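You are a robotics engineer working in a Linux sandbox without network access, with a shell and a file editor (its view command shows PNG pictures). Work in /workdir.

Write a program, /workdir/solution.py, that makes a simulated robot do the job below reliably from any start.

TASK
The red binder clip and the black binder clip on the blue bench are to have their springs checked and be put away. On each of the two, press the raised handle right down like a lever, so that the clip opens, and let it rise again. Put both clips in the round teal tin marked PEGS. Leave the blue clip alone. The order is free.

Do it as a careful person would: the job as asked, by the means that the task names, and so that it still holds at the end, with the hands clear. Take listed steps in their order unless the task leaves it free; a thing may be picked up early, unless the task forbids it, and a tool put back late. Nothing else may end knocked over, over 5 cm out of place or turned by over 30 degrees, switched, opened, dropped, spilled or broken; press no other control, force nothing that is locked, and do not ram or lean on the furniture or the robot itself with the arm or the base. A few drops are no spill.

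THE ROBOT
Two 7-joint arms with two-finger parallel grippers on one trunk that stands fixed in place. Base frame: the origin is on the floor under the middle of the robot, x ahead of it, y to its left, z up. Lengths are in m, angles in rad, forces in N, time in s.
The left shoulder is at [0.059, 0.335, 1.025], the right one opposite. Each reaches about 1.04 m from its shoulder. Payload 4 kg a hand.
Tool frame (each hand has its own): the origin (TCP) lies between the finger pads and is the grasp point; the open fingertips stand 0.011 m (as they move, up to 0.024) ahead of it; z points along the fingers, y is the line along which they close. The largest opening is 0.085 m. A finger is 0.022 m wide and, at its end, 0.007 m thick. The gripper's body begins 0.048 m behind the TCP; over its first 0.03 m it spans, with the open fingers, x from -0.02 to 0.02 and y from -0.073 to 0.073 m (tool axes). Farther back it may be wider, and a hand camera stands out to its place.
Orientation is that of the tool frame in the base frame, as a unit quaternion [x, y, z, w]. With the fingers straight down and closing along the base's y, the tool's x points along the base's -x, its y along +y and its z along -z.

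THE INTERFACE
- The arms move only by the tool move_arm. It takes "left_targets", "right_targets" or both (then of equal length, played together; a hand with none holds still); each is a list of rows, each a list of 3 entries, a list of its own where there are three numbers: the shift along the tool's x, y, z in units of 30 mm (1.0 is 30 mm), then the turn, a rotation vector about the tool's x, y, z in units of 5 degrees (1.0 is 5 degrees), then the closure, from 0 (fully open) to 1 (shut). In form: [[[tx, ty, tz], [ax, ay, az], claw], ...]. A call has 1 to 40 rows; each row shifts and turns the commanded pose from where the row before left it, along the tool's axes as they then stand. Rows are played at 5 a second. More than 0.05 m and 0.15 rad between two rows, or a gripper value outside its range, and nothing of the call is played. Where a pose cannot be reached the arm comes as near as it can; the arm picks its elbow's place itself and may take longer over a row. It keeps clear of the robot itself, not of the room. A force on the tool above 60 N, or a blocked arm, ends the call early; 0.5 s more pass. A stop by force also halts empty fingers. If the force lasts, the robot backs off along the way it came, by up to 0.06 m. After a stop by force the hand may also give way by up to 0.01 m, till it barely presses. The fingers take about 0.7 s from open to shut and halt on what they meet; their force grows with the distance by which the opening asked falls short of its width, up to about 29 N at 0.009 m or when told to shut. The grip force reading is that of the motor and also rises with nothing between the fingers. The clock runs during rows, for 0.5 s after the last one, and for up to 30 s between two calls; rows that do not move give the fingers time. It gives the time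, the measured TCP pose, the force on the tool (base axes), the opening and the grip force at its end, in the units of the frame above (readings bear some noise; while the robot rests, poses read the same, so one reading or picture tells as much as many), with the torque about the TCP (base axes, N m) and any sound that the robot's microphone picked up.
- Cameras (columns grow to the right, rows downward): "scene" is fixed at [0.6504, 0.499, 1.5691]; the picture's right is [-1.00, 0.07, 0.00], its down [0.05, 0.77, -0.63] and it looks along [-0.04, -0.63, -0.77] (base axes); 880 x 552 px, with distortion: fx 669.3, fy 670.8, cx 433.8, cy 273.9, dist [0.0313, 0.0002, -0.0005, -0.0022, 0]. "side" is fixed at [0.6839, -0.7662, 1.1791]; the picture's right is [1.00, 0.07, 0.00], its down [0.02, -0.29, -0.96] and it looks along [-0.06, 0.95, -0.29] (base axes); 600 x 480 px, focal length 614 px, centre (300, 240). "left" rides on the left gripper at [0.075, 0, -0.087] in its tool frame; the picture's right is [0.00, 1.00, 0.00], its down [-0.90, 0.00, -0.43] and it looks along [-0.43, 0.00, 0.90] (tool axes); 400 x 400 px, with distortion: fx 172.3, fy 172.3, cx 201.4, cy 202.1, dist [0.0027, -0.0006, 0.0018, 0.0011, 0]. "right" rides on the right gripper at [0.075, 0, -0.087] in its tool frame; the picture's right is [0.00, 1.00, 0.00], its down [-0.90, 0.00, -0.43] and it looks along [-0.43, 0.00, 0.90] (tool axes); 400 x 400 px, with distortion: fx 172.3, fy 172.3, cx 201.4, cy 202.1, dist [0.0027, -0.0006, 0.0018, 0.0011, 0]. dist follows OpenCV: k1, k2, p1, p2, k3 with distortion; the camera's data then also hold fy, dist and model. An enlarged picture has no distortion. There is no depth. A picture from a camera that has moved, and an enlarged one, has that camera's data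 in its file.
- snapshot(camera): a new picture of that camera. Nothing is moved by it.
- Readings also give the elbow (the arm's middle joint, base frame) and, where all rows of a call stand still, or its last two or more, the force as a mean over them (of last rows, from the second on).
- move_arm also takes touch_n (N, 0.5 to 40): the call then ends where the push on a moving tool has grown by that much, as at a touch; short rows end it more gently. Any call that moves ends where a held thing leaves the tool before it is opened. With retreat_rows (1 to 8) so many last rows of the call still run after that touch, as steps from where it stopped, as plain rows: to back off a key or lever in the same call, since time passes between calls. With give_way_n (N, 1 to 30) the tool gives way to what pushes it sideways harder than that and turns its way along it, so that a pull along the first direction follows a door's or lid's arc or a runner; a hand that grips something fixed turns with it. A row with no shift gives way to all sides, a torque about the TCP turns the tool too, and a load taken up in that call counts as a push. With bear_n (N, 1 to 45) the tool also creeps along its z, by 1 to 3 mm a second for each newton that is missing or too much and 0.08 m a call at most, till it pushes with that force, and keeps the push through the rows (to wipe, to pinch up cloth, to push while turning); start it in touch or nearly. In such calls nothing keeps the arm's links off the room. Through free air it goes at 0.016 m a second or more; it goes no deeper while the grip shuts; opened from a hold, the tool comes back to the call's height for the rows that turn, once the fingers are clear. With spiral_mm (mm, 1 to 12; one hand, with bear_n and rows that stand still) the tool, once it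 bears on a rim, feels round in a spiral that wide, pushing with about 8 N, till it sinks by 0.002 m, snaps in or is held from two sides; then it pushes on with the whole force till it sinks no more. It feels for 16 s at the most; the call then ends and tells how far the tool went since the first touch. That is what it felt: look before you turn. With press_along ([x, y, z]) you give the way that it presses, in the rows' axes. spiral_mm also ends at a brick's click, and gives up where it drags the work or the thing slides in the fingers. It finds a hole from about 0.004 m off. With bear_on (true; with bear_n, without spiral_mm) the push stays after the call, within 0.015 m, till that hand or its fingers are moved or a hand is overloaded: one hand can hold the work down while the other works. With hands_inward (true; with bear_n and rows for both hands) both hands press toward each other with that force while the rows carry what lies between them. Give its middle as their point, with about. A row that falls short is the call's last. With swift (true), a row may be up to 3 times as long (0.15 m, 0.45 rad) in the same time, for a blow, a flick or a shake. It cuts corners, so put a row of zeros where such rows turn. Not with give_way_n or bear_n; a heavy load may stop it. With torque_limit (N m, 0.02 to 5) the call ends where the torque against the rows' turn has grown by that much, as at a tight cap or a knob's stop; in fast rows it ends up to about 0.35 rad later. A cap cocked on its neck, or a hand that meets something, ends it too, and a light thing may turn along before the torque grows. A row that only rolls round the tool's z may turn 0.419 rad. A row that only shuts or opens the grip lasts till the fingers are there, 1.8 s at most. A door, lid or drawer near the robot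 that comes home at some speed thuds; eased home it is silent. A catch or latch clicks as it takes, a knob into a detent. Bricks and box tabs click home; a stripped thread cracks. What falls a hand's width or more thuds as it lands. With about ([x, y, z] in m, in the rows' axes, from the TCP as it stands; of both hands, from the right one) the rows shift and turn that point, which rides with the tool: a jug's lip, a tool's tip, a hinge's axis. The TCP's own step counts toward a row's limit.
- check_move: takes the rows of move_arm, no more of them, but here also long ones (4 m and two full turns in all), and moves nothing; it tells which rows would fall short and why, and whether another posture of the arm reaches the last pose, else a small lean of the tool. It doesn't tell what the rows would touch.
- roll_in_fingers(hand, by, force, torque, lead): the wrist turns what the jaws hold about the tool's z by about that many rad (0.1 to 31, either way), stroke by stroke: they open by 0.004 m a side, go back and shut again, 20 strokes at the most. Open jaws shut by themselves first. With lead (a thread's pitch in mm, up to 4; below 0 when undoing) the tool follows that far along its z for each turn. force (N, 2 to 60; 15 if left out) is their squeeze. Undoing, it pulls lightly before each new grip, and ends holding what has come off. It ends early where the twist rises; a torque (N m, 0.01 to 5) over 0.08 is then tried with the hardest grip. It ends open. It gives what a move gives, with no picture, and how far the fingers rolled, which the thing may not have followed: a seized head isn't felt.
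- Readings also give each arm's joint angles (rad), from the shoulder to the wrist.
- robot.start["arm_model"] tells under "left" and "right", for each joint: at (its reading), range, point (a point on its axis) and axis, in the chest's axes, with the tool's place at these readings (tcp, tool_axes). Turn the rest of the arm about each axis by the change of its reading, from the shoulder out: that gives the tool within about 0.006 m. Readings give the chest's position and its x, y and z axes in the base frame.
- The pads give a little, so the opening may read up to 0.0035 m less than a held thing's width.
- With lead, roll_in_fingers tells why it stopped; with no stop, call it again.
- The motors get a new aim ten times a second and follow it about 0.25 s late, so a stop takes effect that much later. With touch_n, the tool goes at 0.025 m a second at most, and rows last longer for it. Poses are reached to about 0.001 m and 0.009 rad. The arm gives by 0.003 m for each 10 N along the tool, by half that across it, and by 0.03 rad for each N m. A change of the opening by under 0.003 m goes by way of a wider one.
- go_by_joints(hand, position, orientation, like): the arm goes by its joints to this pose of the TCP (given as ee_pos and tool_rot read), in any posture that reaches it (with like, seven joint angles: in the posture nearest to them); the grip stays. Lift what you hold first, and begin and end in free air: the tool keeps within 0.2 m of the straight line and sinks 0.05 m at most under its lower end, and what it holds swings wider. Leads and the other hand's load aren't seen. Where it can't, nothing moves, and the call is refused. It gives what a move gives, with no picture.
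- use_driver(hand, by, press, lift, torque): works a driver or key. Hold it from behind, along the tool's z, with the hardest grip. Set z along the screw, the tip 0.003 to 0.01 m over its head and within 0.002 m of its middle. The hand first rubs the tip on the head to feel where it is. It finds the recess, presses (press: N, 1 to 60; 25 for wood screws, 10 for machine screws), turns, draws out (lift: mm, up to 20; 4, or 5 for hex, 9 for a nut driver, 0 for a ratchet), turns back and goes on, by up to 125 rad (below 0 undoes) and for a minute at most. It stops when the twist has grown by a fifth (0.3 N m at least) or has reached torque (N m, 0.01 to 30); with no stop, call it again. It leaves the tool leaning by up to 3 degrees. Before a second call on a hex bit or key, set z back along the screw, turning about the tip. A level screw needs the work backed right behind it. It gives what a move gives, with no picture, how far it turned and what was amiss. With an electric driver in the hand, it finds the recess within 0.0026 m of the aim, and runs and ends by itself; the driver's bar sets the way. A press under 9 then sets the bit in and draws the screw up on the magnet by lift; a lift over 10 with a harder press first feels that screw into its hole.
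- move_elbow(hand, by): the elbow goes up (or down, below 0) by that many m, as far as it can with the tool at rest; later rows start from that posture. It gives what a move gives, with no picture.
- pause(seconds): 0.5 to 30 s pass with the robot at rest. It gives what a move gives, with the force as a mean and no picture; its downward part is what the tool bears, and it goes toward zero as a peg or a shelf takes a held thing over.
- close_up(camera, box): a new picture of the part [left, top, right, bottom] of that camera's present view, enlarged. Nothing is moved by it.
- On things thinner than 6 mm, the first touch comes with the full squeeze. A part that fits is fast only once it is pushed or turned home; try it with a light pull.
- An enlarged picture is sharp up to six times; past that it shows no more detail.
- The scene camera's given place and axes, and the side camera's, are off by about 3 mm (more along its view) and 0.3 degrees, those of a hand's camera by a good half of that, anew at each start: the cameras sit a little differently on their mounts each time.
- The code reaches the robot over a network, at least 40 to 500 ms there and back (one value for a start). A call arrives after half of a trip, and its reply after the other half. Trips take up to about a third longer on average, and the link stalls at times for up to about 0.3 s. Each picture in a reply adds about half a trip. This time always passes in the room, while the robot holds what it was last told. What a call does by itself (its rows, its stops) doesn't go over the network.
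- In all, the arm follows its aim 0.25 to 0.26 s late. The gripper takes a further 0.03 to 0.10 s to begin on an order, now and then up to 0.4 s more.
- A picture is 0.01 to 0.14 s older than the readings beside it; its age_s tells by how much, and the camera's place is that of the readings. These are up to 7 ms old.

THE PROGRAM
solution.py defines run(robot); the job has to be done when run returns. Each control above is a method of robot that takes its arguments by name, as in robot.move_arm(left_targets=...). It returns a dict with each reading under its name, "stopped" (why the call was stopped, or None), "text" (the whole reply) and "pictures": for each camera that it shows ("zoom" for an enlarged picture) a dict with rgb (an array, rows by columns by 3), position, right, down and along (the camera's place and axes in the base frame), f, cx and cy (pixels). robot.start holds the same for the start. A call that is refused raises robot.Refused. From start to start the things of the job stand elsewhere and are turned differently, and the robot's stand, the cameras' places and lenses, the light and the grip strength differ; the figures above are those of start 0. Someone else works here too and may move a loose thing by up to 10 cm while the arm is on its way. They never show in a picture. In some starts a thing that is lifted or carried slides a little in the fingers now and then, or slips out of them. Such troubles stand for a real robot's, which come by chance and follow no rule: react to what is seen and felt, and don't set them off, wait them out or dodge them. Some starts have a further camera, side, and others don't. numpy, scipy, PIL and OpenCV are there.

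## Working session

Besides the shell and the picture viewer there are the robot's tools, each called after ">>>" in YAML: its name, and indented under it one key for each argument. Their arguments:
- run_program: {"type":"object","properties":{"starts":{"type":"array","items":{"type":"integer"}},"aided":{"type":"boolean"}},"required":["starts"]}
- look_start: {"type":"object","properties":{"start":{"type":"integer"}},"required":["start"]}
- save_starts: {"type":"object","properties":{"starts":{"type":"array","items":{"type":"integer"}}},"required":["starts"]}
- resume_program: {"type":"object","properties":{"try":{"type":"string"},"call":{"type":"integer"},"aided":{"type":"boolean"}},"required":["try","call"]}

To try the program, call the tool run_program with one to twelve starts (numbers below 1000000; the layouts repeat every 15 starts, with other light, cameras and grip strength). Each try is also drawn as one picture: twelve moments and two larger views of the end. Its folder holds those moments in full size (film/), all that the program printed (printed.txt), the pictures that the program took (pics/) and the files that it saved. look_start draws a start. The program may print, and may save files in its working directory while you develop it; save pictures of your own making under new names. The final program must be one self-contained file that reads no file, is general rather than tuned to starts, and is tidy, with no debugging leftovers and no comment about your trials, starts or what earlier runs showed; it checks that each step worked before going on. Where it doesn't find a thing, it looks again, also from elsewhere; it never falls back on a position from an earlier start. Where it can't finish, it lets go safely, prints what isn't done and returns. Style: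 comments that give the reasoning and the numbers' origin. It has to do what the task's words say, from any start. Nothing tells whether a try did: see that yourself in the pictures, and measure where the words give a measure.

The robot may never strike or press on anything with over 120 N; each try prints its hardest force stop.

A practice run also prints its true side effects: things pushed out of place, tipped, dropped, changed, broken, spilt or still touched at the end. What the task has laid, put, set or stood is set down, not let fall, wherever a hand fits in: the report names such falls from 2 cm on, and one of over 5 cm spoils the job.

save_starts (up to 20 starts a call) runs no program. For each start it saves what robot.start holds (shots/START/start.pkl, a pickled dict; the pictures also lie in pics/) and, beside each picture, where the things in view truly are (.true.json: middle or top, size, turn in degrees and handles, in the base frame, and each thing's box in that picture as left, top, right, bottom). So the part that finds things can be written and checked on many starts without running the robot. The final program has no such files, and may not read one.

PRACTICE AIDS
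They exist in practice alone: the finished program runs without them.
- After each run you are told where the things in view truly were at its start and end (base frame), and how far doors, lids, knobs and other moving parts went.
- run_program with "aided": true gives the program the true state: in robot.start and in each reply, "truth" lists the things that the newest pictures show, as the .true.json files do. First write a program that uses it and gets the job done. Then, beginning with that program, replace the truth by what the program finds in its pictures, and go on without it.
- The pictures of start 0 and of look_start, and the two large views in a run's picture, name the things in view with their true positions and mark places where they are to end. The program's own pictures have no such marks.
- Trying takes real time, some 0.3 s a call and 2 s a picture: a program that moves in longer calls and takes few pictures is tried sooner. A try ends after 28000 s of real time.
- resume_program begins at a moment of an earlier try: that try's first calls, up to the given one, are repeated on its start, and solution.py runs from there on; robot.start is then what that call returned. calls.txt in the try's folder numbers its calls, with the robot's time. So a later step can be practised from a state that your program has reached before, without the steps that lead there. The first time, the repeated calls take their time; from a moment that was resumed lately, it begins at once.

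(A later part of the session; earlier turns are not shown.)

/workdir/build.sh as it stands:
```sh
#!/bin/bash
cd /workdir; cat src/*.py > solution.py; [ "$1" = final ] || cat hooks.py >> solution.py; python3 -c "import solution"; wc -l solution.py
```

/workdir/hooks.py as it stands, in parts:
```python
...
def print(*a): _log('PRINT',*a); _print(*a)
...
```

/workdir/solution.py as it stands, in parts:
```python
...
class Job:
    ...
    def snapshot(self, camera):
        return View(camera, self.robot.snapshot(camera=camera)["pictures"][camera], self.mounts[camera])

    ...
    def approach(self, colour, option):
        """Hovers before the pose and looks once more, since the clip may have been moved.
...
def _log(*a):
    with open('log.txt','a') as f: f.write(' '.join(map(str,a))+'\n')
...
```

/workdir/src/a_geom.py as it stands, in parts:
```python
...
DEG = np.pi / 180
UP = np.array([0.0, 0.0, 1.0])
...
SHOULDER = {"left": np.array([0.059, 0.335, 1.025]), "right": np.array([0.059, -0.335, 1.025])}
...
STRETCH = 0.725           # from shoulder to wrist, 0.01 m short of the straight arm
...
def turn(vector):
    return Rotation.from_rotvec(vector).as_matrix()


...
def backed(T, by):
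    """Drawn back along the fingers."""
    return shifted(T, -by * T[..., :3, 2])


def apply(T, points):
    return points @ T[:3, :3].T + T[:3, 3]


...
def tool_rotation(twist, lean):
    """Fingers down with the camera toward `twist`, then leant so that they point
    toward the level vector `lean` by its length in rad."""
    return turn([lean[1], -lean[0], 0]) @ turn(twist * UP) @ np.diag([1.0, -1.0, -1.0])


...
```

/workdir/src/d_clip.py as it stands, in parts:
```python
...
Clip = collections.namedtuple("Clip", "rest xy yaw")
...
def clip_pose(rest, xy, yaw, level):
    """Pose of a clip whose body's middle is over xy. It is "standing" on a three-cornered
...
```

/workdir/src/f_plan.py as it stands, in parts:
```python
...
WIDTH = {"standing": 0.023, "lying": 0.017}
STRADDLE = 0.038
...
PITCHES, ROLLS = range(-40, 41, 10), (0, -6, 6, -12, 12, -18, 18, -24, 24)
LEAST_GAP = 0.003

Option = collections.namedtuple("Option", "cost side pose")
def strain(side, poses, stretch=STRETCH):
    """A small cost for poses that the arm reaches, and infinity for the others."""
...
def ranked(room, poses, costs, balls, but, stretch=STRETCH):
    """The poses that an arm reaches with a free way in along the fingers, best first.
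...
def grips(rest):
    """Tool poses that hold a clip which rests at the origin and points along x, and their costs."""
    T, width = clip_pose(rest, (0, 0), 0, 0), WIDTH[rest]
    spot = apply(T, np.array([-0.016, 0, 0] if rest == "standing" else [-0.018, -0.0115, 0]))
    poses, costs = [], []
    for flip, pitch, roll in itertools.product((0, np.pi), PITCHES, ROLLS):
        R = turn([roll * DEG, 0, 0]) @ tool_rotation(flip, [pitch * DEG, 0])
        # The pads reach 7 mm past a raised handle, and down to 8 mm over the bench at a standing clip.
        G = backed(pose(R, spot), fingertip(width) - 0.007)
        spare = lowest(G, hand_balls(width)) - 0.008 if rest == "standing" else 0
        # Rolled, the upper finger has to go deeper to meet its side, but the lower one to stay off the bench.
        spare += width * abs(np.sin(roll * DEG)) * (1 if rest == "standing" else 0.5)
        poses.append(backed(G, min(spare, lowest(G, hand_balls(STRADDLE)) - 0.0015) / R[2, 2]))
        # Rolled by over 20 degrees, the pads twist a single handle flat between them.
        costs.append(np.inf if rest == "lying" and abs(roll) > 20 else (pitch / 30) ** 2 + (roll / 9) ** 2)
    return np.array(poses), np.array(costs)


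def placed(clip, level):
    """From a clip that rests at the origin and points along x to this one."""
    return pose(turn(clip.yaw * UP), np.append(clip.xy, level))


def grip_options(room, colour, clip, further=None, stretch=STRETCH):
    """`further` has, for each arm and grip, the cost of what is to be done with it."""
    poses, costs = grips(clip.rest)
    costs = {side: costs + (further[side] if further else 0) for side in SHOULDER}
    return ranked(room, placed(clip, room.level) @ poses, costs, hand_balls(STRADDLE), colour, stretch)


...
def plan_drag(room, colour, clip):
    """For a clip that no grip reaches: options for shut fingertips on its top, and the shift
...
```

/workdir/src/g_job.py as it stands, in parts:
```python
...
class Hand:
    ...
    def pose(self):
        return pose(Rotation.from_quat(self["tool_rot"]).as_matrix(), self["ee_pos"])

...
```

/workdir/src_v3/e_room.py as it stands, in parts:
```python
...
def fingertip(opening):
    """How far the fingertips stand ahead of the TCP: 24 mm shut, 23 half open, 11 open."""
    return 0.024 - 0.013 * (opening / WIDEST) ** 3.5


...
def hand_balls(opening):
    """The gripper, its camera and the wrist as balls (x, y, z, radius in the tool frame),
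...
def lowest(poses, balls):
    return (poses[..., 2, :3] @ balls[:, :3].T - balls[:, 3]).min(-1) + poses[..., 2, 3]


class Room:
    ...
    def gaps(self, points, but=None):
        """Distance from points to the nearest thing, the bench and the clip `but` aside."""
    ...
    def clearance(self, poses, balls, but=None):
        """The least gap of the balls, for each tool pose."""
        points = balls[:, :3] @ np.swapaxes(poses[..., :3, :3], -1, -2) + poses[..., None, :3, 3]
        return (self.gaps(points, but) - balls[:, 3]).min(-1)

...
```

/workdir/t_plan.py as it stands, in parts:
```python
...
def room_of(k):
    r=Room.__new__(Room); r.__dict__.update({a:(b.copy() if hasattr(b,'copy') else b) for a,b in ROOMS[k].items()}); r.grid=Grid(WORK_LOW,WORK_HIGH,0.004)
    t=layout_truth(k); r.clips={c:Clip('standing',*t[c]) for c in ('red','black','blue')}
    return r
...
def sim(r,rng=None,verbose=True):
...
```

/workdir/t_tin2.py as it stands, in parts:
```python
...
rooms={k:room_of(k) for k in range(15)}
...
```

View /workdir/runs/025_start108/film.png

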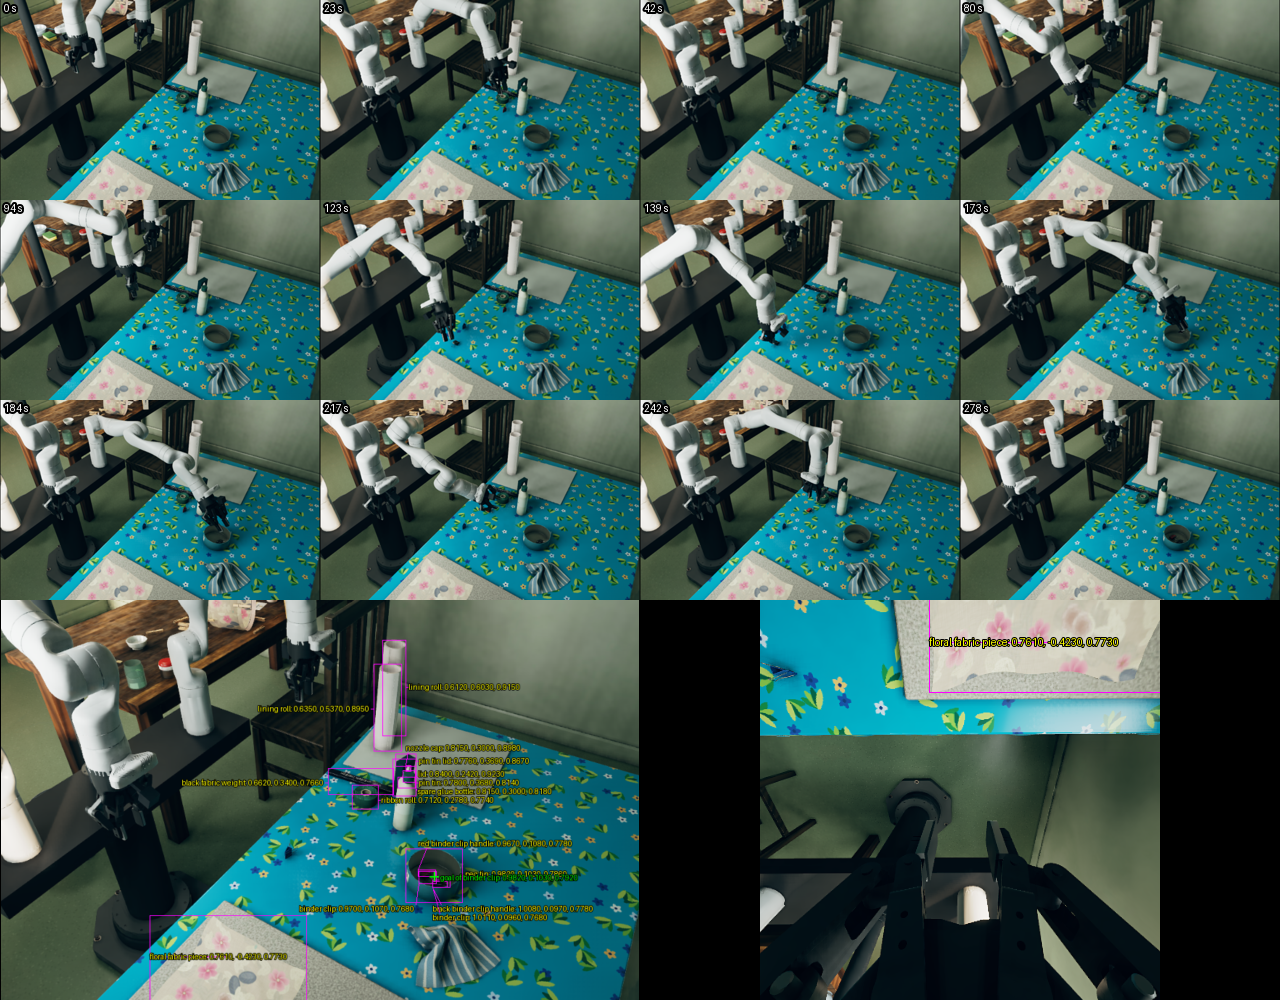

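```bash
cd /workdir && cat > t_rand.py <<'EOF'
from t_plan import *
import sys
rng=np.random.default_rng(int(sys.argv[1])); rest=sys.argv[2]; N=int(sys.argv[3]); bad=0
for n in range(N):
    k=n%15; r=room_of(k); b=r.clips['blue'].xy-[0.6008,-0.0576]
    for c in ('black','red'): del r.clips[c]
    r.tin=np.array([2.,2.])
    while True:
        tin=b+rng.uniform((0.65,-0.17),(0.94,0.07))
        if tin[0]<1.0 and r.gaps(np.append(tin,r.level+0.025)[None])[0]>0.085: break
    r.tin=tin
    for c,box in (('black',((0.64,-0.21),(0.83,-0.08))),('red',((0.64,-0.03),(0.85,0.16)))):
        while True:
            xy=b+rng.uniform(*box)
            if r.gaps(np.append(xy,r.level+0.005)[None])[0]>0.03 and np.linalg.norm(xy-r.tin)>0.105 and xy[0]<0.93: break
        r.clips[c]=Clip(rest,xy,rng.uniform(-np.pi,np.pi))
    cl=dict(r.clips); t0=time.time(); out=sim(r,rng)
    falls=[int(o.split('fall ')[1].split()[0]) for o in out if 'fall' in o]
    if any('NO' in o for o in out) or max(falls)>15 or time.time()-t0>25:
        bad+=1; print(k,'off',np.round(b,2),'tin',np.round(r.tin,2),[(c,np.round(cl[c].xy-b,2).tolist(),round(cl[c].yaw/DEG)) for c in ('black','red')],[o for o in out if 'NO' in o],falls,'%.0fs'%(time.time()-t0),flush=True)
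print('bad',bad,'of',N)
EOF
export OMP_NUM_THREADS=1 OPENBLAS_NUM_THREADS=1; (timeout 560 python3 t_rand.py 1 standing 75 > r1.txt 2>&1 &) ; timeout 560 python3 t_rand.py 2 standing 75 > r2.txt 2>&1; sleep 5; cat r1.txt r2.txt
```

```text
5 off [0.05 0.05] tin [ 0.77 -0.1 ] [('black', [0.82, -0.11], 105), ('red', [0.8, 0.08], 150)] ['black NO LAY (0)'] [1] 11s
10 off [0.05 0.05] tin [ 0.75 -0.07] [('black', [0.82, -0.09], 107), ('red', [0.78, 0.13], 158)] ['black NO LAY (0)'] [5] 10s
0 off [0.   0.05] tin [0.73 0.08] [('black', [0.78, -0.19], 110), ('red', [0.83, 0.07], -71)] ['red NO LAY (0)'] [3] 4s
4 off [0. 0.] tin [0.73 0.  ] [('black', [0.68, -0.17], 15), ('red', [0.84, 0.0], 41)] ['red NO LAY (0)'] [1] 4s
8 off [0.05 0.05] tin [0.78 0.07] [('black', [0.64, -0.19], -68), ('red', [0.84, 0.14], -131)] ['red NO LAY (0)'] [1] 4s
12 off [0.1 0. ] tin [0.78 0.05] [('black', [0.78, -0.19], 116), ('red', [0.79, 0.06], 103)] ['red NO LAY (0)'] [1] 4s
2 off [0.   0.05] tin [0.88 0.09] [('black', [0.83, -0.16], -89), ('red', [0.66, 0.05], 111)] [] [5, 3] 28s
4 off [0. 0.] tin [0.78 0.01] [('black', [0.72, -0.17], 55), ('red', [0.84, 0.12], -77)] ['red NO LAY (0)'] [3] 4s
6 off [0.05 0.05] tin [0.72 0.1 ] [('black', [0.76, -0.18], -55), ('red', [0.76, 0.09], -32)] ['red NO LAY (0)'] [3] 4s
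11 off [0.05 0.1 ] tin [ 0.75 -0.04] [('black', [0.81, -0.12], 34), ('red', [0.85, 0.09], -40)] ['black NO LAY (0)'] [2] 5s
4 off [0. 0.] tin [0.72 0.01] [('black', [0.69, -0.18], -176), ('red', [0.83, -0.02], -67)] ['red NO LAY (0)'] [1] 5s
6 off [0.05 0.05] tin [0.76 0.08] [('black', [0.75, -0.2], 169), ('red', [0.8, 0.1], -19)] ['red NO LAY (0)'] [1] 4s
8 off [0.05 0.05] tin [0.75 0.1 ] [('black', [0.7, -0.14], -24), ('red', [0.77, 0.14], -71)] ['red NO LAY (0)'] [1] 3s
12 off [0.1 0. ] tin [0.84 0.06] [('black', [0.66, -0.15], -20), ('red', [0.82, 0.14], -88)] ['red NO LAY (0)'] [5] 4s
14 off [0.1 0. ] tin [ 0.81 -0.04] [('black', [0.82, -0.1], -92), ('red', [0.79, 0.09], 68)] ['black NO LAY (0)'] [6] 12s
0 off [0.   0.05] tin [ 0.81 -0.07] [('black', [0.65, -0.17], 88), ('red', [0.65, -0.02], 57)] ['red NO LAY (0)'] [3] 4s
10 off [0.05 0.05] tin [0.84 0.07] [('black', [0.76, -0.1], -38), ('red', [0.82, 0.13], 145)] ['red NO LAY (0)'] [1] 3s
11 off [0.05 0.1 ] tin [0.76 0.17] [('black', [0.76, -0.19], -58), ('red', [0.83, 0.07], 65)] ['red NO LAY (0)'] [1] 4s
5 off [0.05 0.05] tin [0.83 0.09] [('black', [0.76, -0.2], 1), ('red', [0.84, 0.14], 97)] ['red NO LAY (0)'] [1] 4s
6 off [0.05 0.05] tin [0.73 0.1 ] [('black', [0.64, -0.18], -10), ('red', [0.81, 0.11], -9)] ['red NO LAY (0)'] [3] 4s
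11 off [0.05 0.1 ] tin [ 0.77 -0.03] [('black', [0.83, -0.12], -25), ('red', [0.79, 0.07], -140)] ['black NO LAY (0)'] [5] 7s
14 off [0.1 0. ] tin [ 0.78 -0.13] [('black', [0.83, -0.1], -50), ('red', [0.65, 0.02], 18)] ['black NO LAY (0)'] [1] 3s
3 off [0.05 0.05] tin [0.8 0.1] [('black', [0.71, -0.12], 110), ('red', [0.82, 0.15], -77)] ['red NO LAY (0)'] [4] 4s
14 off [0.1 0. ] tin [ 0.77 -0.15] [('black', [0.8, -0.09], 123), ('red', [0.81, 0.13], 52)] ['black NO LAY (0)'] [1] 3s
bad 11 of 75
```

```bash
cd /workdir && cat > t_hard.py <<'EOF'
from t_plan import *
import sys
def cases(N,seed=5):
    rng=np.random.default_rng(seed); rooms={k:room_of(k) for k in range(15)}
    for n in range(N):
        k=n%15; r=rooms[k]; b=r.clips['blue'].xy-[0.6008,-0.0576]
        for c in ('black','red'): r.clips.pop(c,None)
        r.tin=np.array([2.,2.])
        while True:
            tin=b+rng.uniform((0.65,-0.17),(0.94,0.07))
            if tin[0]<1.0 and r.gaps(np.append(tin,r.level+0.025)[None])[0]>0.085: break
        r.tin=tin
        for c,box in (('black',((0.64,-0.21),(0.83,-0.08))),('red',((0.64,-0.03),(0.85,0.16)))):
            while True:
                xy=b+rng.uniform(*box)
                if r.gaps(np.append(xy,r.level+0.005)[None])[0]>0.03 and np.linalg.norm(xy-r.tin)>0.105 and xy[0]<0.93: break
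            r.clips[c]=Clip('standing',xy,rng.uniform(-np.pi,np.pi))
        for c in ('black','red'): yield k,b,r,c
if __name__=='__main__':
    # the real layouts, for comparison
    for k in range(15):
        r=room_of(k); o=[]
        for c in ('black','red'):
            cl=r.clips[c]; o.append('%s gap %.0f tin %.0f far %.2f'%(c[0],1000*r.gaps(np.append(cl.xy,r.level+0.005)[None],c)[0],1000*np.linalg.norm(cl.xy-r.tin),min(np.linalg.norm(cl.xy-s[:2]) for s in SHOULDER.values())))
        print(k,o)
    n=bad=0
    for k,b,r,c in cases(150):
        cl=r.clips[c]; n+=1
        if grip_options(r,c,cl,stretch=STRETCH+0.005): continue
        bad+=1
        P=placed(cl,r.level)@grips('standing')[0]
        ok=np.isfinite(np.minimum(*[strain(s,P,STRETCH+0.005) for s in SHOULDER]))
        gap=max([r.clearance(np.array([backed(T,by) for by in (0,0.023,0.046,0.07)]),hand_balls(STRADDLE),c).min() for T in P[ok]],default=np.nan)
        print(k,c[0],np.round(cl.xy-b,2),'far %.2f'%min(np.linalg.norm(cl.xy-s[:2]) for s in SHOULDER.values()),'tin %.0f'%(1000*np.linalg.norm(cl.xy-r.tin)),'bottle %.0f'%(1000*np.linalg.norm(cl.xy-b-[0.79,0.192])),'reach',ok.sum(),'gap %.0f'%(1000*gap),'drag',len(plan_drag(r,c,cl)[0]),flush=True)
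    print(bad,n)
EOF
python3 t_hard.py
```

```text
0 ['b gap 88 tin 201 far 0.64', 'r gap 72 tin 235 far 0.69']
1 ['b gap 54 tin 349 far 0.63', 'r gap 67 tin 280 far 0.62']
2 ['b gap 74 tin 134 far 0.77', 'r gap 107 tin 296 far 0.81']
3 ['b gap 103 tin 290 far 0.75', 'r gap 59 tin 240 far 0.72']
4 ['b gap 90 tin 229 far 0.63', 'r gap 78 tin 138 far 0.73']
5 ['b gap 60 tin 140 far 0.72', 'r gap 74 tin 220 far 0.69']
6 ['b gap 54 tin 157 far 0.70', 'r gap 72 tin 172 far 0.77']
7 ['b gap 79 tin 139 far 0.68', 'r gap 28 tin 163 far 0.72']
8 ['b gap 75 tin 160 far 0.68', 'r gap 102 tin 229 far 0.68']
9 ['b gap 69 tin 129 far 0.74', 'r gap 98 tin 165 far 0.80']
10 ['b gap 102 tin 259 far 0.72', 'r gap 87 tin 155 far 0.74']
11 ['b gap 62 tin 139 far 0.71', 'r gap 54 tin 240 far 0.66']
12 ['b gap 61 tin 121 far 0.86', 'r gap 62 tin 124 far 0.88']
13 ['b gap 46 tin 164 far 0.65', 'r gap 73 tin 202 far 0.70']
14 ['b gap 62 tin 208 far 0.74', 'r gap 58 tin 196 far 0.78']
6 r [0.84 0.15] far 0.84 tin 238 bottle 66 reach 28 gap -8 drag 3
7 r [0.83 0.14] far 0.78 tin 299 bottle 69 reach 27 gap -5 drag 22
11 r [0.81 0.06] far 0.82 tin 136 bottle 132 reach 30 gap 0 drag 27
8 b [ 0.82 -0.1 ] far 0.86 tin 109 bottle 293 reach 14 gap -5 drag 0
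14 r [0.8  0.09] far 0.88 tin 250 bottle 100 reach 0 gap nan drag 15
7 r [0.79 0.09] far 0.74 tin 202 bottle 105 reach 56 gap -6 drag 96
4 r [0.82 0.14] far 0.78 tin 207 bottle 55 reach 23 gap -0 drag 26
8 r [0.85 0.13] far 0.85 tin 298 bottle 83 reach 17 gap -9 drag 10
10 r [0.85 0.12] far 0.85 tin 110 bottle 90 reach 14 gap -15 drag 0
11 b [ 0.83 -0.17] far 0.86 tin 131 bottle 367 reach 8 gap -3 drag 19
14 r [0.77 0.08] far 0.85 tin 110 bottle 115 reach 22 gap 2 drag 16
6 b [ 0.82 -0.13] far 0.85 tin 113 bottle 322 reach 20 gap 1 drag 35
11 r [0.8  0.12] far 0.80 tin 125 bottle 77 reach 25 gap -4 drag 13
2 r [0.82 0.14] far 0.77 tin 181 bottle 62 reach 42 gap -1 drag 39
7 r [0.77 0.1 ] far 0.73 tin 161 bottle 98 reach 64 gap -6 drag 103
11 r [0.82 0.07] far 0.83 tin 133 bottle 125 reach 26 gap 1 drag 11
12 b [ 0.8  -0.16] far 0.86 tin 108 bottle 355 reach 10 gap -4 drag 17
14 b [ 0.81 -0.2 ] far 0.87 tin 131 bottle 392 reach 0 gap nan drag 28
14 r [0.8  0.14] far 0.87 tin 212 bottle 56 reach 12 gap -5 drag 13
5 r [0.83 0.16] far 0.83 tin 113 bottle 56 reach 26 gap -15 drag 0
12 b [ 0.79 -0.08] far 0.87 tin 120 bottle 276 reach 7 gap -5 drag 24
21 300
```

```bash
cd /workdir && cat > t_hard2.py <<'EOF'
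from t_hard import *
def grips2(skews,pitches,rolls):
    rest='standing'; T, width = clip_pose(rest, (0, 0), 0, 0), WIDTH[rest]
    spot = apply(T, np.array([-0.016, 0, 0])); poses=[];costs=[]
    for skew,flip, pitch, roll in itertools.product(skews,(0, np.pi), pitches, rolls):
        R = turn(skew*DEG*UP)@turn([roll * DEG, 0, 0]) @ tool_rotation(flip, [pitch * DEG, 0])
        G = backed(pose(R, spot), fingertip(width) - 0.007)
        spare = lowest(G, hand_balls(width)) - 0.008
        spare += width * abs(np.sin(roll * DEG))
        poses.append(backed(G, min(spare, lowest(G, hand_balls(STRADDLE)) - 0.0015) / R[2, 2])); costs.append(0)
    return np.array(poses),np.array(costs,float)
V={'skew20':grips2((-20,20),PITCHES,ROLLS),'skew35':grips2((-35,35),PITCHES,ROLLS),'skew50':grips2((-50,50),PITCHES,ROLLS),'pitch':grips2((0,),range(-55,56,5),ROLLS),'roll30':grips2((0,),PITCHES,(-30,30))}
for k,b,r,c in cases(150):
    cl=r.clips[c]
    if grip_options(r,c,cl,stretch=STRETCH+0.005): continue
    print(k,c[0],np.round(cl.xy-b,2),'tin %.0f'%(1000*np.linalg.norm(cl.xy-r.tin)),'bottle %.0f'%(1000*np.linalg.norm(cl.xy-b-[0.79,0.192])),{n:len(ranked(r,placed(cl,r.level)@P,dict.fromkeys(SHOULDER,C),hand_balls(STRADDLE),c,STRETCH+0.005)) for n,(P,C) in V.items()},flush=True)
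EOF
python3 t_hard2.py
```

```text
6 r [0.84 0.15] tin 238 bottle 66 {'skew20': 0, 'skew35': 0, 'skew50': 0, 'pitch': 0, 'roll30': 0}
7 r [0.83 0.14] tin 299 bottle 69 {'skew20': 1, 'skew35': 2, 'skew50': 7, 'pitch': 0, 'roll30': 0}
11 r [0.81 0.06] tin 136 bottle 132 {'skew20': 6, 'skew35': 12, 'skew50': 15, 'pitch': 1, 'roll30': 0}
8 b [ 0.82 -0.1 ] tin 109 bottle 293 {'skew20': 0, 'skew35': 1, 'skew50': 1, 'pitch': 4, 'roll30': 0}
14 r [0.8  0.09] tin 250 bottle 100 {'skew20': 4, 'skew35': 9, 'skew50': 11, 'pitch': 0, 'roll30': 3}
7 r [0.79 0.09] tin 202 bottle 105 {'skew20': 0, 'skew35': 15, 'skew50': 34, 'pitch': 0, 'roll30': 0}
4 r [0.82 0.14] tin 207 bottle 55 {'skew20': 3, 'skew35': 9, 'skew50': 8, 'pitch': 1, 'roll30': 3}
8 r [0.85 0.13] tin 298 bottle 83 {'skew20': 0, 'skew35': 0, 'skew50': 2, 'pitch': 0, 'roll30': 0}
10 r [0.85 0.12] tin 110 bottle 90 {'skew20': 0, 'skew35': 3, 'skew50': 0, 'pitch': 0, 'roll30': 0}
11 b [ 0.83 -0.17] tin 131 bottle 367 {'skew20': 0, 'skew35': 2, 'skew50': 13, 'pitch': 1, 'roll30': 2}
14 r [0.77 0.08] tin 110 bottle 115 {'skew20': 0, 'skew35': 0, 'skew50': 3, 'pitch': 0, 'roll30': 0}
6 b [ 0.82 -0.13] tin 113 bottle 322 {'skew20': 0, 'skew35': 0, 'skew50': 0, 'pitch': 1, 'roll30': 1}
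11 r [0.8  0.12] tin 125 bottle 77 {'skew20': 1, 'skew35': 8, 'skew50': 9, 'pitch': 0, 'roll30': 0}
2 r [0.82 0.14] tin 181 bottle 62 {'skew20': 2, 'skew35': 1, 'skew50': 0, 'pitch': 0, 'roll30': 0}
7 r [0.77 0.1 ] tin 161 bottle 98 {'skew20': 0, 'skew35': 16, 'skew50': 37, 'pitch': 0, 'roll30': 0}
11 r [0.82 0.07] tin 133 bottle 125 {'skew20': 0, 'skew35': 2, 'skew50': 7, 'pitch': 0, 'roll30': 0}
12 b [ 0.8  -0.16] tin 108 bottle 355 {'skew20': 0, 'skew35': 0, 'skew50': 0, 'pitch': 0, 'roll30': 0}
14 b [ 0.81 -0.2 ] tin 131 bottle 392 {'skew20': 16, 'skew35': 24, 'skew50': 34, 'pitch': 0, 'roll30': 12}
14 r [0.8  0.14] tin 212 bottle 56 {'skew20': 0, 'skew35': 0, 'skew50': 3, 'pitch': 2, 'roll30': 2}
5 r [0.83 0.16] tin 113 bottle 56 {'skew20': 0, 'skew35': 0, 'skew50': 0, 'pitch': 0, 'roll30': 0}
12 b [ 0.79 -0.08] tin 120 bottle 276 {'skew20': 0, 'skew35': 4, 'skew50': 10, 'pitch': 2, 'roll30': 0}
```

```bash
cd /workdir && cp -r src src_v4 && python3 - <<'EOF'
def sub(f,a,b):
    s=open(f).read(); assert s.count(a)==1,(f,a,s.count(a)); open(f,'w').write(s.replace(a,b))
sub('src/f_plan.py','''    spot = apply(T, np.array([-0.016, 0, 0] if rest == "standing" else [-0.018, -0.0115, 0]))
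    poses, costs = [], []
    for flip, pitch, roll in itertools.product((0, np.pi), PITCHES, ROLLS):
        R = turn([roll * DEG, 0, 0]) @ tool_rotation(flip, [pitch * DEG, 0])
''','''    poses, costs = [], []
    for skew, flip, pitch, roll in itertools.product(SKEWS[rest], (0, np.pi), PITCHES, ROLLS):
        R = turn(skew * DEG * UP) @ turn([roll * DEG, 0, 0]) @ tool_rotation(flip, [pitch * DEG, 0])
        # Askew, the pads sit nearer the body, so that they turn the clip square as they shut.
        spot = apply(T, np.array([-0.011 if skew else -0.016, 0, 0] if rest == "standing" else [-0.018, -0.0115, 0]))
''')
sub('src/f_plan.py','''        costs.append(np.inf if rest == "lying" and abs(roll) > 20 else (pitch / 30) ** 2 + (roll / 9) ** 2)
''','''        firm = rest == "standing" or abs(roll) < 20
        costs.append((pitch / 30) ** 2 + (roll / 9) ** 2 + (skew / 12) ** 2 if firm else np.inf)
''')
sub('src/f_plan.py','''LEAST_GAP = 0.003
''','''SKEWS = {"standing": (0, -18, 18, -35, 35), "lying": (0,)}
LEAST_GAP = 0.003
''')
EOF
cat > faults3.py <<'EOF'


# ---- development: only strongly skewed grips, with a shorter reach so that the hand leans
SKEWS['standing']=(-35,35)
_go_=grip_options
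def grip_options(room,colour,clip,further=None,stretch=STRETCH):
    if clip.rest!='standing': return _go_(room,colour,clip,further,stretch)
    far=min(np.linalg.norm(clip.xy-s[:2]) for s in SHOULDER.values())
    for less in (0.13,0.10,0.07,0.03,0):
        o=_go_(room,colour,clip,further,min(stretch,far-less+0.01))
        if o: return o
    return o
_pick=Job.pick
def _pick2(s,colour,option):
    c=s.room.clips[colour]; r=_pick(s,colour,option)
    if c.rest=='standing':
        t=s.robot.snapshot(camera=r[0].side)['truth']
        C=r[0].pose@r[1]
        _log('PICKED expected',np.round(C[:3,3],3),'yaw %.0f'%(np.arctan2(C[1,0],C[0,0])/DEG),'was %.0f'%(c.yaw/DEG),'true',[(x['centre'],x['yaw'],x['tilt']) for x in t if x['name']=='binder clip' and x['centre'][2]>0.776],'w',r[0]['gripper_width'])
    return r
Job.pick=_pick2
Job.press=lambda s,c,o:(s.approach(c,o),s.room.clips.pop(c),s.stowed.add(c),s.let_go.update({c:[]}))
Job.is_in_tin=lambda s,c:True
EOF
./build.sh && cat faults3.py >> solution.py && python3 -c "import solution"
```

```text
1460 solution.py
```

>>> run_program:
  starts: [62,66,68,69]
  aided: true

```text
start 62: the program ran to its end; ended at 315 s after 144 calls; force stops 0; side effects: none; picture: runs/027_start62/film.png
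truly, at the start (base frame, m): red binder clip handle middle [0.83, 0.117, 0.772], turned to -0.0 degrees (shut 0.0, open 32.0); black binder clip handle middle [0.788, -0.069, 0.772], turned to -0.0 degrees (shut 0.0, open 32.0); binder clip middle [0.834, 0.127, 0.772], turned -24.0 degrees; peg tin middle [0.652, -0.109, 0.786], turned 91.0 degrees; binder clip middle [0.779, -0.074, 0.772], turned 116.0 degrees; nozzle cap middle [0.765, 0.3, 0.898], turned -112.0 degrees; pin tin lid middle [0.726, 0.369, 0.867], turned to -0.0 degrees (shut 0.0, open 120.0); black fabric weight middle [0.612, 0.34, 0.766], turned -85.0 degrees; lid middle [0.79, 0.242, 0.923], turned -115.0 degrees; glue nozzle middle [0.765, 0.3, 0.886], turned -112.0 degrees; ribbon roll middle [0.662, 0.278, 0.774], turned -90.0 degrees; lining roll middle [0.585, 0.537, 0.895], turned 50.0 degrees; pin tin middle [0.73, 0.368, 0.814], turned -105.0 degrees; spare glue bottle middle [0.765, 0.3, 0.818], turned -112.0 degrees; stiffener bottle middle [0.79, 0.242, 0.844], turned -115.0 degrees; lining roll middle [0.562, 0.603, 0.915], turned -20.0 degrees
truly, at the end (base frame, m): red binder clip handle middle [0.728, 0.06, 0.762], turned to -0.0 degrees (shut 0.0, open 32.0); black binder clip handle middle [0.651, 0.106, 0.774], turned to -0.0 degrees (shut 0.0, open 32.0); binder clip middle [0.73, 0.06, 0.772], turned 0.0 degrees; peg tin middle [0.652, -0.109, 0.786], turned 91.0 degrees; binder clip middle [0.653, 0.108, 0.764], turned -124.0 degrees; lining roll middle [0.585, 0.537, 0.895], turned 50.0 degrees; pin tin lid middle [0.726, 0.369, 0.867], turned to -0.0 degrees (shut 0.0, open 120.0); black fabric weight middle [0.612, 0.34, 0.766], turned -85.0 degrees; nozzle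 cap middle [0.765, 0.3, 0.898], turned -112.0 degrees; ribbon roll middle [0.662, 0.278, 0.774], turned -90.0 degrees; glue nozzle middle [0.765, 0.3, 0.886], turned -112.0 degrees; lid middle [0.79, 0.242, 0.923], turned -115.0 degrees; pin tin middle [0.73, 0.368, 0.814], turned -105.0 degrees; lining roll middle [0.562, 0.603, 0.915], turned -20.0 degrees; spare glue bottle middle [0.765, 0.3, 0.818], turned -112.0 degrees; stiffener bottle middle [0.79, 0.242, 0.844], turned -115.0 degrees
truly, parts that move: red binder clip handle turns from 0 (shut) to 32 (open) degrees: -0 at the start, -0 to -0 on the way, -0 at the end; black binder clip handle turns from 0 (shut) to 32 (open) degrees: -0 at the start, -0 to 15.5 on the way, -0 at the end; pin tin lid turns from 0 (shut) to 120 (open) degrees: -0 at the start, -0 to -0 on the way, -0 at the end; blue binder clip handle turns from 0 (shut) to 32 (open) degrees: -0 at the start, -0 to -0 on the way, -0 at the end
The grip on the red clip missed.
The red clip is not where it was.
The black clip: spring NOT checked, in the tin.
The red clip: spring NOT checked, in the tin.

start 66: the program ran to its end; ended at 194 s after 86 calls; force stops 0; side effects: none; picture: runs/027_start66/film.png
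truly, at the start (base frame, m): red binder clip handle middle [0.814, 0.144, 0.772], turned to -0.0 degrees (shut 0.0, open 32.0); black binder clip handle middle [0.727, -0.136, 0.772], turned to -0.0 degrees (shut 0.0, open 32.0); binder clip middle [0.804, 0.148, 0.772], turned 66.0 degrees; peg tin middle [0.827, -0.02, 0.786], turned 59.0 degrees; binder clip middle [0.737, -0.139, 0.772], turned -104.0 degrees; black fabric weight middle [0.662, 0.34, 0.766], turned -85.0 degrees; ribbon roll middle [0.712, 0.278, 0.774], turned -90.0 degrees; nozzle cap middle [0.815, 0.3, 0.898], turned -112.0 degrees; pin tin lid middle [0.776, 0.369, 0.867], turned to -0.0 degrees (shut 0.0, open 120.0); lid middle [0.84, 0.242, 0.923], turned -115.0 degrees; glue nozzle middle [0.815, 0.3, 0.886], turned -112.0 degrees; lining roll middle [0.635, 0.537, 0.895], turned 50.0 degrees; blue binder clip handle middle [0.644, -0.001, 0.772], turned to -0.0 degrees (shut 0.0, open 32.0); binder clip middle [0.654, -0.001, 0.772], turned -90.0 degrees; pin tin middle [0.78, 0.368, 0.814], turned -105.0 degrees; spare glue bottle middle [0.815, 0.3, 0.818], turned -112.0 degrees
truly, at the end (base frame, m): red binder clip handle middle [0.705, 0.148, 0.774], turned to -0.0 degrees (shut 0.0, open 32.0); black binder clip handle middle [0.723, -0.113, 0.774], turned to -0.0 degrees (shut 0.0, open 32.0); binder clip middle [0.706, 0.145, 0.764], turned 97.0 degrees; peg tin middle [0.827, -0.02, 0.786], turned 59.0 degrees; binder clip middle [0.724, -0.116, 0.764], turned 97.0 degrees; lining roll middle [0.635, 0.537, 0.895], turned 50.0 degrees; black fabric weight middle [0.662, 0.34, 0.766], turned -85.0 degrees; pin tin lid middle [0.776, 0.369, 0.867], turned to -0.0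 degrees (shut 0.0, open 120.0); ribbon roll middle [0.712, 0.278, 0.774], turned -90.0 degrees; lining roll middle [0.612, 0.603, 0.915], turned -20.0 degrees; nozzle cap middle [0.815, 0.3, 0.898], turned -112.0 degrees; glue nozzle middle [0.815, 0.3, 0.886], turned -112.0 degrees; lid middle [0.84, 0.242, 0.923], turned -115.0 degrees; pin tin middle [0.78, 0.368, 0.814], turned -105.0 degrees; spare glue bottle middle [0.815, 0.3, 0.818], turned -112.0 degrees; floral fabric piece middle [0.761, -0.424, 0.773]
truly, parts that move: red binder clip handle turns from 0 (shut) to 32 (open) degrees: -0 at the start, -0 to 21.9 on the way, -0 at the end; black binder clip handle turns from 0 (shut) to 32 (open) degrees: -0 at the start, -0 to 20.2 on the way, -0 at the end; pin tin lid turns from 0 (shut) to 120 (open) degrees: -0 at the start, -0 to -0 on the way, -0 at the end; blue binder clip handle turns from 0 (shut) to 32 (open) degrees: -0 at the start, -0 to -0 on the way, -0 at the end
The black clip: spring NOT checked, in the tin.
The red clip: spring NOT checked, in the tin.

start 68: the program ran to its end; ended at 233 s after 95 calls; force stops 0; side effects: none; picture: runs/027_start68/film.png
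truly, at the start (base frame, m): red binder clip handle middle [0.708, 0.145, 0.772], turned to -0.0 degrees (shut 0.0, open 32.0); black binder clip handle middle [0.717, -0.117, 0.772], turned to -0.0 degrees (shut 0.0, open 32.0); binder clip middle [0.714, 0.153, 0.772], turned -35.0 degrees; peg tin middle [0.848, -0.042, 0.786], turned -101.0 degrees; binder clip middle [0.71, -0.125, 0.772], turned 137.0 degrees; lining roll middle [0.612, 0.603, 0.915], turned -20.0 degrees; lining roll middle [0.635, 0.537, 0.895], turned 50.0 degrees
truly, at the end (base frame, m): red binder clip handle middle [0.717, 0.097, 0.774], turned to -0.0 degrees (shut 0.0, open 32.0); black binder clip handle middle [0.725, -0.102, 0.774], turned to -0.0 degrees (shut 0.0, open 32.0); binder clip middle [0.714, 0.097, 0.764], turned 6.0 degrees; peg tin middle [0.848, -0.042, 0.786], turned -101.0 degrees; binder clip middle [0.723, -0.104, 0.764], turned 61.0 degrees; lining roll middle [0.635, 0.537, 0.895], turned 50.0 degrees; black fabric weight middle [0.662, 0.34, 0.766], turned -85.0 degrees; pin tin lid middle [0.776, 0.369, 0.867], turned to -0.0 degrees (shut 0.0, open 120.0); ribbon roll middle [0.712, 0.278, 0.774], turned -90.0 degrees; lining roll middle [0.612, 0.603, 0.915], turned -20.0 degrees; nozzle cap middle [0.815, 0.3, 0.898], turned -112.0 degrees; glue nozzle middle [0.815, 0.3, 0.886], turned -112.0 degrees; lid middle [0.84, 0.242, 0.923], turned -115.0 degrees; pin tin middle [0.78, 0.368, 0.814], turned -105.0 degrees; spare glue bottle middle [0.815, 0.3, 0.818], turned -112.0 degrees; floral fabric piece middle [0.761, -0.423, 0.773]
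truly, parts that move: red binder clip handle turns from 0 (shut) to 32 (open) degrees: -0 at the start, -0 to 17.3 on the way, -0 at the end; black binder clip handle turns from 0 (shut) to 32 (open) degrees: -0 at the start, -0 to 20.2 on the way, -0 at the end; blue binder clip handle turns from 0 (shut) to 32 (open) degrees: -0 at the start, -0 to -0 on the way, -0 at the end; pin tin lid turns from 0 (shut) to 120 (open) degrees: -0 at the start, -0 to -0 on the way, -0 at the end
The black clip: spring NOT checked, in the tin.
The red clip: spring NOT checked, in the tin.

start 69: the program ran to its end; ended at 286 s after 143 calls; force stops 0; side effects: none; picture: runs/027_start69/film.png
truly, at the start (base frame, m): red binder clip handle middle [0.825, 0.127, 0.772], turned to -0.0 degrees (shut 0.0, open 32.0); black binder clip handle middle [0.759, -0.082, 0.772], turned to -0.0 degrees (shut 0.0, open 32.0); binder clip middle [0.835, 0.124, 0.772], turned -112.0 degrees; peg tin middle [0.871, -0.04, 0.786], turned -173.0 degrees; binder clip middle [0.75, -0.088, 0.772], turned 121.0 degrees; blue binder clip handle middle [0.594, -0.001, 0.772], turned to -0.0 degrees (shut 0.0, open 32.0); binder clip middle [0.604, -0.001, 0.772], turned -90.0 degrees; lid middle [0.79, 0.242, 0.923], turned -115.0 degrees; ribbon roll middle [0.662, 0.278, 0.774], turned -90.0 degrees; black fabric weight middle [0.612, 0.34, 0.766], turned -85.0 degrees; nozzle cap middle [0.765, 0.3, 0.898], turned -112.0 degrees; floral fabric piece middle [0.711, -0.424, 0.773]; glue nozzle middle [0.765, 0.3, 0.886], turned -112.0 degrees; pin tin lid middle [0.726, 0.369, 0.867], turned to -0.0 degrees (shut 0.0, open 120.0); stiffener bottle middle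 [0.79, 0.242, 0.844], turned -115.0 degrees; spare glue bottle middle [0.765, 0.3, 0.818], turned -112.0 degrees
truly, at the end (base frame, m): red binder clip handle middle [0.689, 0.055, 0.774], turned to -0.0 degrees (shut 0.0, open 32.0); black binder clip handle middle [0.717, -0.093, 0.774], turned to -0.0 degrees (shut 0.0, open 32.0); binder clip middle [0.687, 0.053, 0.764], turned 60.0 degrees; peg tin middle [0.871, -0.04, 0.786], turned -173.0 degrees; binder clip middle [0.717, -0.096, 0.764], turned 88.0 degrees; lining roll middle [0.585, 0.537, 0.895], turned 50.0 degrees; pin tin lid middle [0.726, 0.369, 0.867], turned to -0.0 degrees (shut 0.0, open 120.0); black fabric weight middle [0.612, 0.34, 0.766], turned -85.0 degrees; nozzle cap middle [0.765, 0.3, 0.898], turned -112.0 degrees; ribbon roll middle [0.662, 0.278, 0.774], turned -90.0 degrees; glue nozzle middle [0.765, 0.3, 0.886], turned -112.0 degrees; lid middle [0.79, 0.242, 0.923], turned -115.0 degrees; pin tin middle [0.73, 0.368, 0.814], turned -105.0 degrees; lining roll middle [0.562, 0.603, 0.915], turned -20.0 degrees; spare glue bottle middle [0.765, 0.3, 0.818], turned -112.0 degrees; floral fabric piece middle [0.711, -0.424, 0.773]
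truly, parts that move: red binder clip handle turns from 0 (shut) to 32 (open) degrees: -0 at the start, -0 to 18 on the way, -0 at the end; black binder clip handle turns from 0 (shut) to 32 (open) degrees: -0 at the start, -0 to -0 on the way, -0 at the end; blue binder clip handle turns from 0 (shut) to 32 (open) degrees: -0 at the start, -0 to -0 on the way, -0 at the end; pin tin lid turns from 0 (shut) to 120 (open) degrees: -0 at the start, -0 to -0 on the way, -0 at the end
The clip slipped out of the fingers.
The black clip: spring NOT checked, in the tin.
The red clip: spring NOT checked, in the tin.
```

```bash
cd /workdir && for s in 62 66 68 69; do echo == $s; grep -E "plan_laying|PICKED|PRINT The (grip|clip|red clip is)|POSTURE" runs/027_start$s/log.txt | cut -c1-190; done; sed -n '/lay (red/,/PRINT/p' runs/027_start62/log.txt | head -14| cut -c1-220;  sed -n '/lay (red/,/PRINT/p' runs/027_start69/log.txt | head -18| cut -c1-220
```

```text
== 62
   plan_laying () = (opt(11.2 right [0.7763 -0.0791 0.7937 tw-30 ln29,-10]) lying(0.6450,0.1050,240)) 5.9s
PICKED expected [ 0.772 -0.068  0.792] yaw 149 was 116 true [([0.766, -0.076, 0.791], 153.0, 5)] w 0.0212
   plan_laying () = (opt(9.6 left [0.8093 0.1253 0.7947 tw11 ln29,6]) lying(0.7200,0.1650,90)) 0.8s
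PRINT The grip on the red clip missed.
   plan_laying () = (opt(10.6 left [0.8092 0.1247 0.7947 tw12 ln29,6]) lying(0.7200,0.1650,90)) 0.9s
PRINT The red clip is not where it was.
   plan_laying () = (opt(1.1 right [0.8722 -0.0611 0.7991 tw44 ln21,21]) lying(0.7350,0.0600,0)) 0.0s
== 66
   plan_laying () = (opt(10.1 right [0.7277 -0.1351 0.7899 tw40 ln19,24]) lying(0.7200,-0.1050,90)) 1.2s
PICKED expected [ 0.727 -0.146  0.79 ] yaw -137 was -104 true [([0.724, -0.147, 0.792], -125.0, 6)] w 0.0196
POSTURE #57 r [0.7163 -0.1053 0.8188 tw-100 ln36,-45] [1.154, 1.606, 1.545, 0.998, -0.632, 1.107, -2.169]
POSTURE #58 r [0.7173 -0.1053 0.8201 tw-100 ln36,-45] [1.15, 1.602, 1.545, 0.995, -0.632, 1.107, -2.168]
POSTURE #59 r [0.7172 -0.1052 0.7934 tw-100 ln37,-45] [1.145, 1.644, 1.531, 0.977, -0.634, 1.098, -2.204]
POSTURE #60 r [0.7168 -0.1056 0.7935 tw-100 ln37,-45] [1.152, 1.644, 1.529, 0.993, -0.635, 1.082, -2.194]
POSTURE #61 r [0.7177 -0.1354 0.8463 tw-100 ln36,-45] [1.159, 1.552, 1.527, 1.105, -0.607, 1.033, -2.089]
POSTURE #62 r [0.7177 -0.1352 0.8464 tw-100 ln36,-45] [1.159, 1.552, 1.527, 1.105, -0.607, 1.033, -2.089]
   plan_laying () = (opt(10.4 left [0.7922 0.1321 0.7899 tw-147 ln28,11]) lying(0.7050,0.1500,90)) 1.8s
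PICKED expected [0.798 0.146 0.788] yaw 35 was 66 true [([0.804, 0.149, 0.79], 51.0, 6)] w 0.0198
== 68
   plan_laying () = (opt(15.9 right [0.7118 -0.1319 0.7903 tw101 ln24,4]) lying(0.7200,-0.1050,60)) 3.4s
POSTURE #55 r [0.7125 -0.1337 0.7908 tw101 ln24,5] [0.302, 0.892, -0.016, 1.436, 0.147, 0.398, 1.337]
POSTURE #56 r [0.7133 -0.1331 0.7931 tw101 ln24,5] [0.304, 0.888, -0.014, 1.436, 0.147, 0.398, 1.335]
PICKED expected [ 0.705 -0.125  0.784] yaw 107 was 136 true [([0.704, -0.115, 0.787], 119.0, 24)] w 0.0201
   plan_laying () = (opt(9.0 left [0.6917 0.1567 0.7913 tw-1 ln20,-0]) lying(0.7200,0.0900,0)) 5.3s
PICKED expected [0.703 0.148 0.787] yaw -2 was -36 true [([0.706, 0.158, 0.789], 4.0, 2)] w 0.021
== 69
   plan_laying () = (opt(10.1 right [0.7475 -0.0940 0.7918 tw-26 ln30,-8]) lying(0.7200,-0.0900,90)) 0.9s
PRINT The clip slipped out of the fingers.
   plan_laying () = (opt(13.7 right [0.7538 -0.0990 0.7903 tw22 ln34,-6]) lying(0.7200,-0.0900,90)) 1.3s
POSTURE #109 r [0.7388 -0.0970 0.8139 tw24 ln34,-6] [0.731, 0.96, 0.48, 1.391, -0.038, 0.363, -0.091]
POSTURE #110 r [0.7550 -0.0996 0.7914 tw24 ln35,-6] [0.7, 1.016, 0.464, 1.349, -0.038, 0.337, -0.084]
POSTURE #111 r [0.7550 -0.0992 0.7923 tw24 ln35,-6] [0.703, 1.016, 0.469, 1.351, -0.038, 0.333, -0.087]
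POSTURE #112 r [0.7428 -0.0983 0.8052 tw24 ln34,-5] [0.71, 0.974, 0.461, 1.382, -0.04, 0.351, -0.086]
PICKED expected [ 0.745 -0.098  0.784] yaw -165 was 162 true [([0.747, -0.107, 0.787], -170.0, 23)] w 0.0216
POSTURE #114 r [0.7056 -0.0917 0.8192 tw-97 ln37,-50] [1.148, 1.588, 1.422, 0.897, -0.4, 1.175, -2.257]
POSTURE #115 r [0.7058 -0.0901 0.8193 tw-96 ln36,-49] [1.141, 1.583, 1.417, 0.887, -0.4, 1.183, -2.248]
POSTURE #116 r [0.7054 -0.0905 0.7907 tw-97 ln37,-50] [1.14, 1.628, 1.407, 0.871, -0.405, 1.171, -2.293]
POSTURE #117 r [0.7055 -0.0904 0.7917 tw-97 ln37,-50] [1.138, 1.627, 1.407, 0.871, -0.405, 1.171, -2.292]
POSTURE #118 r [0.7051 -0.1204 0.8439 tw-96 ln37,-50] [1.169, 1.545, 1.433, 1.031, -0.408, 1.089, -2.173]
POSTURE #119 r [0.7051 -0.1204 0.8439 tw-96 ln37,-50] [1.169, 1.545, 1.433, 1.031, -0.408, 1.089, -2.175]
   plan_laying () = (opt(10.2 left [0.8239 0.1327 0.7904 tw34 ln28,12]) lying(0.6900,0.0600,60)) 8.0s
PICKED expected [0.821 0.122 0.787] yaw -147 was -112 true [([0.817, 0.12, 0.79], -134.0, 5)] w 0.0203
>> lay (red dict)
   plan_laying () = (opt(9.6 left [0.8093 0.1253 0.7947 tw11 ln29,6]) lying(0.7200,0.1650,90)) 0.8s
     #70 l 11 [0.7756 0.1179 0.8550 tw11 ln29,6] w38.1 F1  
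     #71 zoom  clip[0.834, 0.127, 0.772] y-24 t0 tin[0.652, -0.109] clip[0.653, 0.108, 0.764] y-124 t90 clip[0.604, -0.001, 0.772] y-90 t0
   fit_clip () = (0.7498 standing(0.8373,0.1200,-23) 0.4454 0.0663) 1.1s
     #72 l 9 [0.7953 0.1220 0.8194 tw12 ln29,6] w38.1 F1 {'touch_n': 3} 
     #73 l 10 [0.8105 0.1246 0.7945 tw12 ln29,6] w38.1 F1 {'touch_n': 3} 
   lower ([0.8092 0.1247 0.7947 tw12 ln29,6]) = -0.00076 0.0s
     #74 l 3 [0.8089 0.1243 0.7906 tw12 ln29,6] w16.2 F0  stopped in row 3 (left hand): the held thing left the tool; the commanded pose is now the measured one
     #75 l 3 [0.8087 0.1242 0.7915 tw12 ln29,6] w38.5 F1  
     #76 l 5 [0.7756 0.1174 0.8553 tw12 ln29,6] w38.5 F1  
PRINT The grip on the red clip missed.
>> lay (red dict)
   plan_laying () = (opt(10.6 left [0.8092 0.1247 0.7947 tw12 ln29,6]) lying(0.7200,0.1650,90)) 0.9s
>> lay (red dict)
   plan_laying () = (opt(10.2 left [0.8239 0.1327 0.7904 tw34 ln28,12]) lying(0.6900,0.0600,60)) 8.0s
     #126 l 12 [0.7902 0.1182 0.8505 tw34 ln28,12] w38.6 F1  
     #127 zoom  clip[0.835, 0.124, 0.772] y-112 t0 tin[0.871, -0.04] clip[0.717, -0.096, 0.764] y88 t90 clip[0.604, -0.001, 0.772] y-90 t0
   fit_clip () = (0.6437 standing(0.8282,0.1196,-114) 0.5074 0.0633) 1.2s
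     #128 l 9 [0.8121 0.1271 0.8140 tw33 ln28,11] w38.6 F1 {'touch_n': 3} 
     #129 l 10 [0.8245 0.1328 0.7911 tw33 ln29,11] w38.6 F1 {'touch_n': 3} 
   lower ([0.8247 0.1319 0.7904 tw33 ln28,11]) = 0.00052 0.0s
     #130 l 3 [0.8246 0.1322 0.7915 tw33 ln29,11] w20.3 F0  
     #131 l 3 [0.8148 0.1280 0.8080 tw33 ln29,11] w20.3 F1  
PICKED expected [0.821 0.122 0.787] yaw -147 was -112 true [([0.817, 0.12, 0.79], -134.0, 5)] w 0.0203
     #133 l 34 [0.6849 0.0618 0.8219 tw-128 ln12,-53] w20.2 F1  
     #134 l 1 [0.6845 0.0616 0.8232 tw-128 ln12,-53] w20.2 F1 {'touch_n': 3} 
     #135 l 10 [0.6839 0.0614 0.7955 tw-129 ln11,-53] w20.2 F1 {'touch_n': 3} 
   lower ([0.6843 0.0616 0.7950 tw-128 ln12,-53] [-0. -0. -1.]) = 0.00051 0.0s
     #136 l 3 [0.6837 0.0612 0.7954 tw-129 ln11,-53] w34.6 F1  
     #137 l 13 [0.6692 0.0365 0.8497 tw-129 ln11,-53] w34.6 F1  
     #138 l 3 [0.6693 0.0365 0.8499 tw-129 ln11,-53] w38.4 F0  
```

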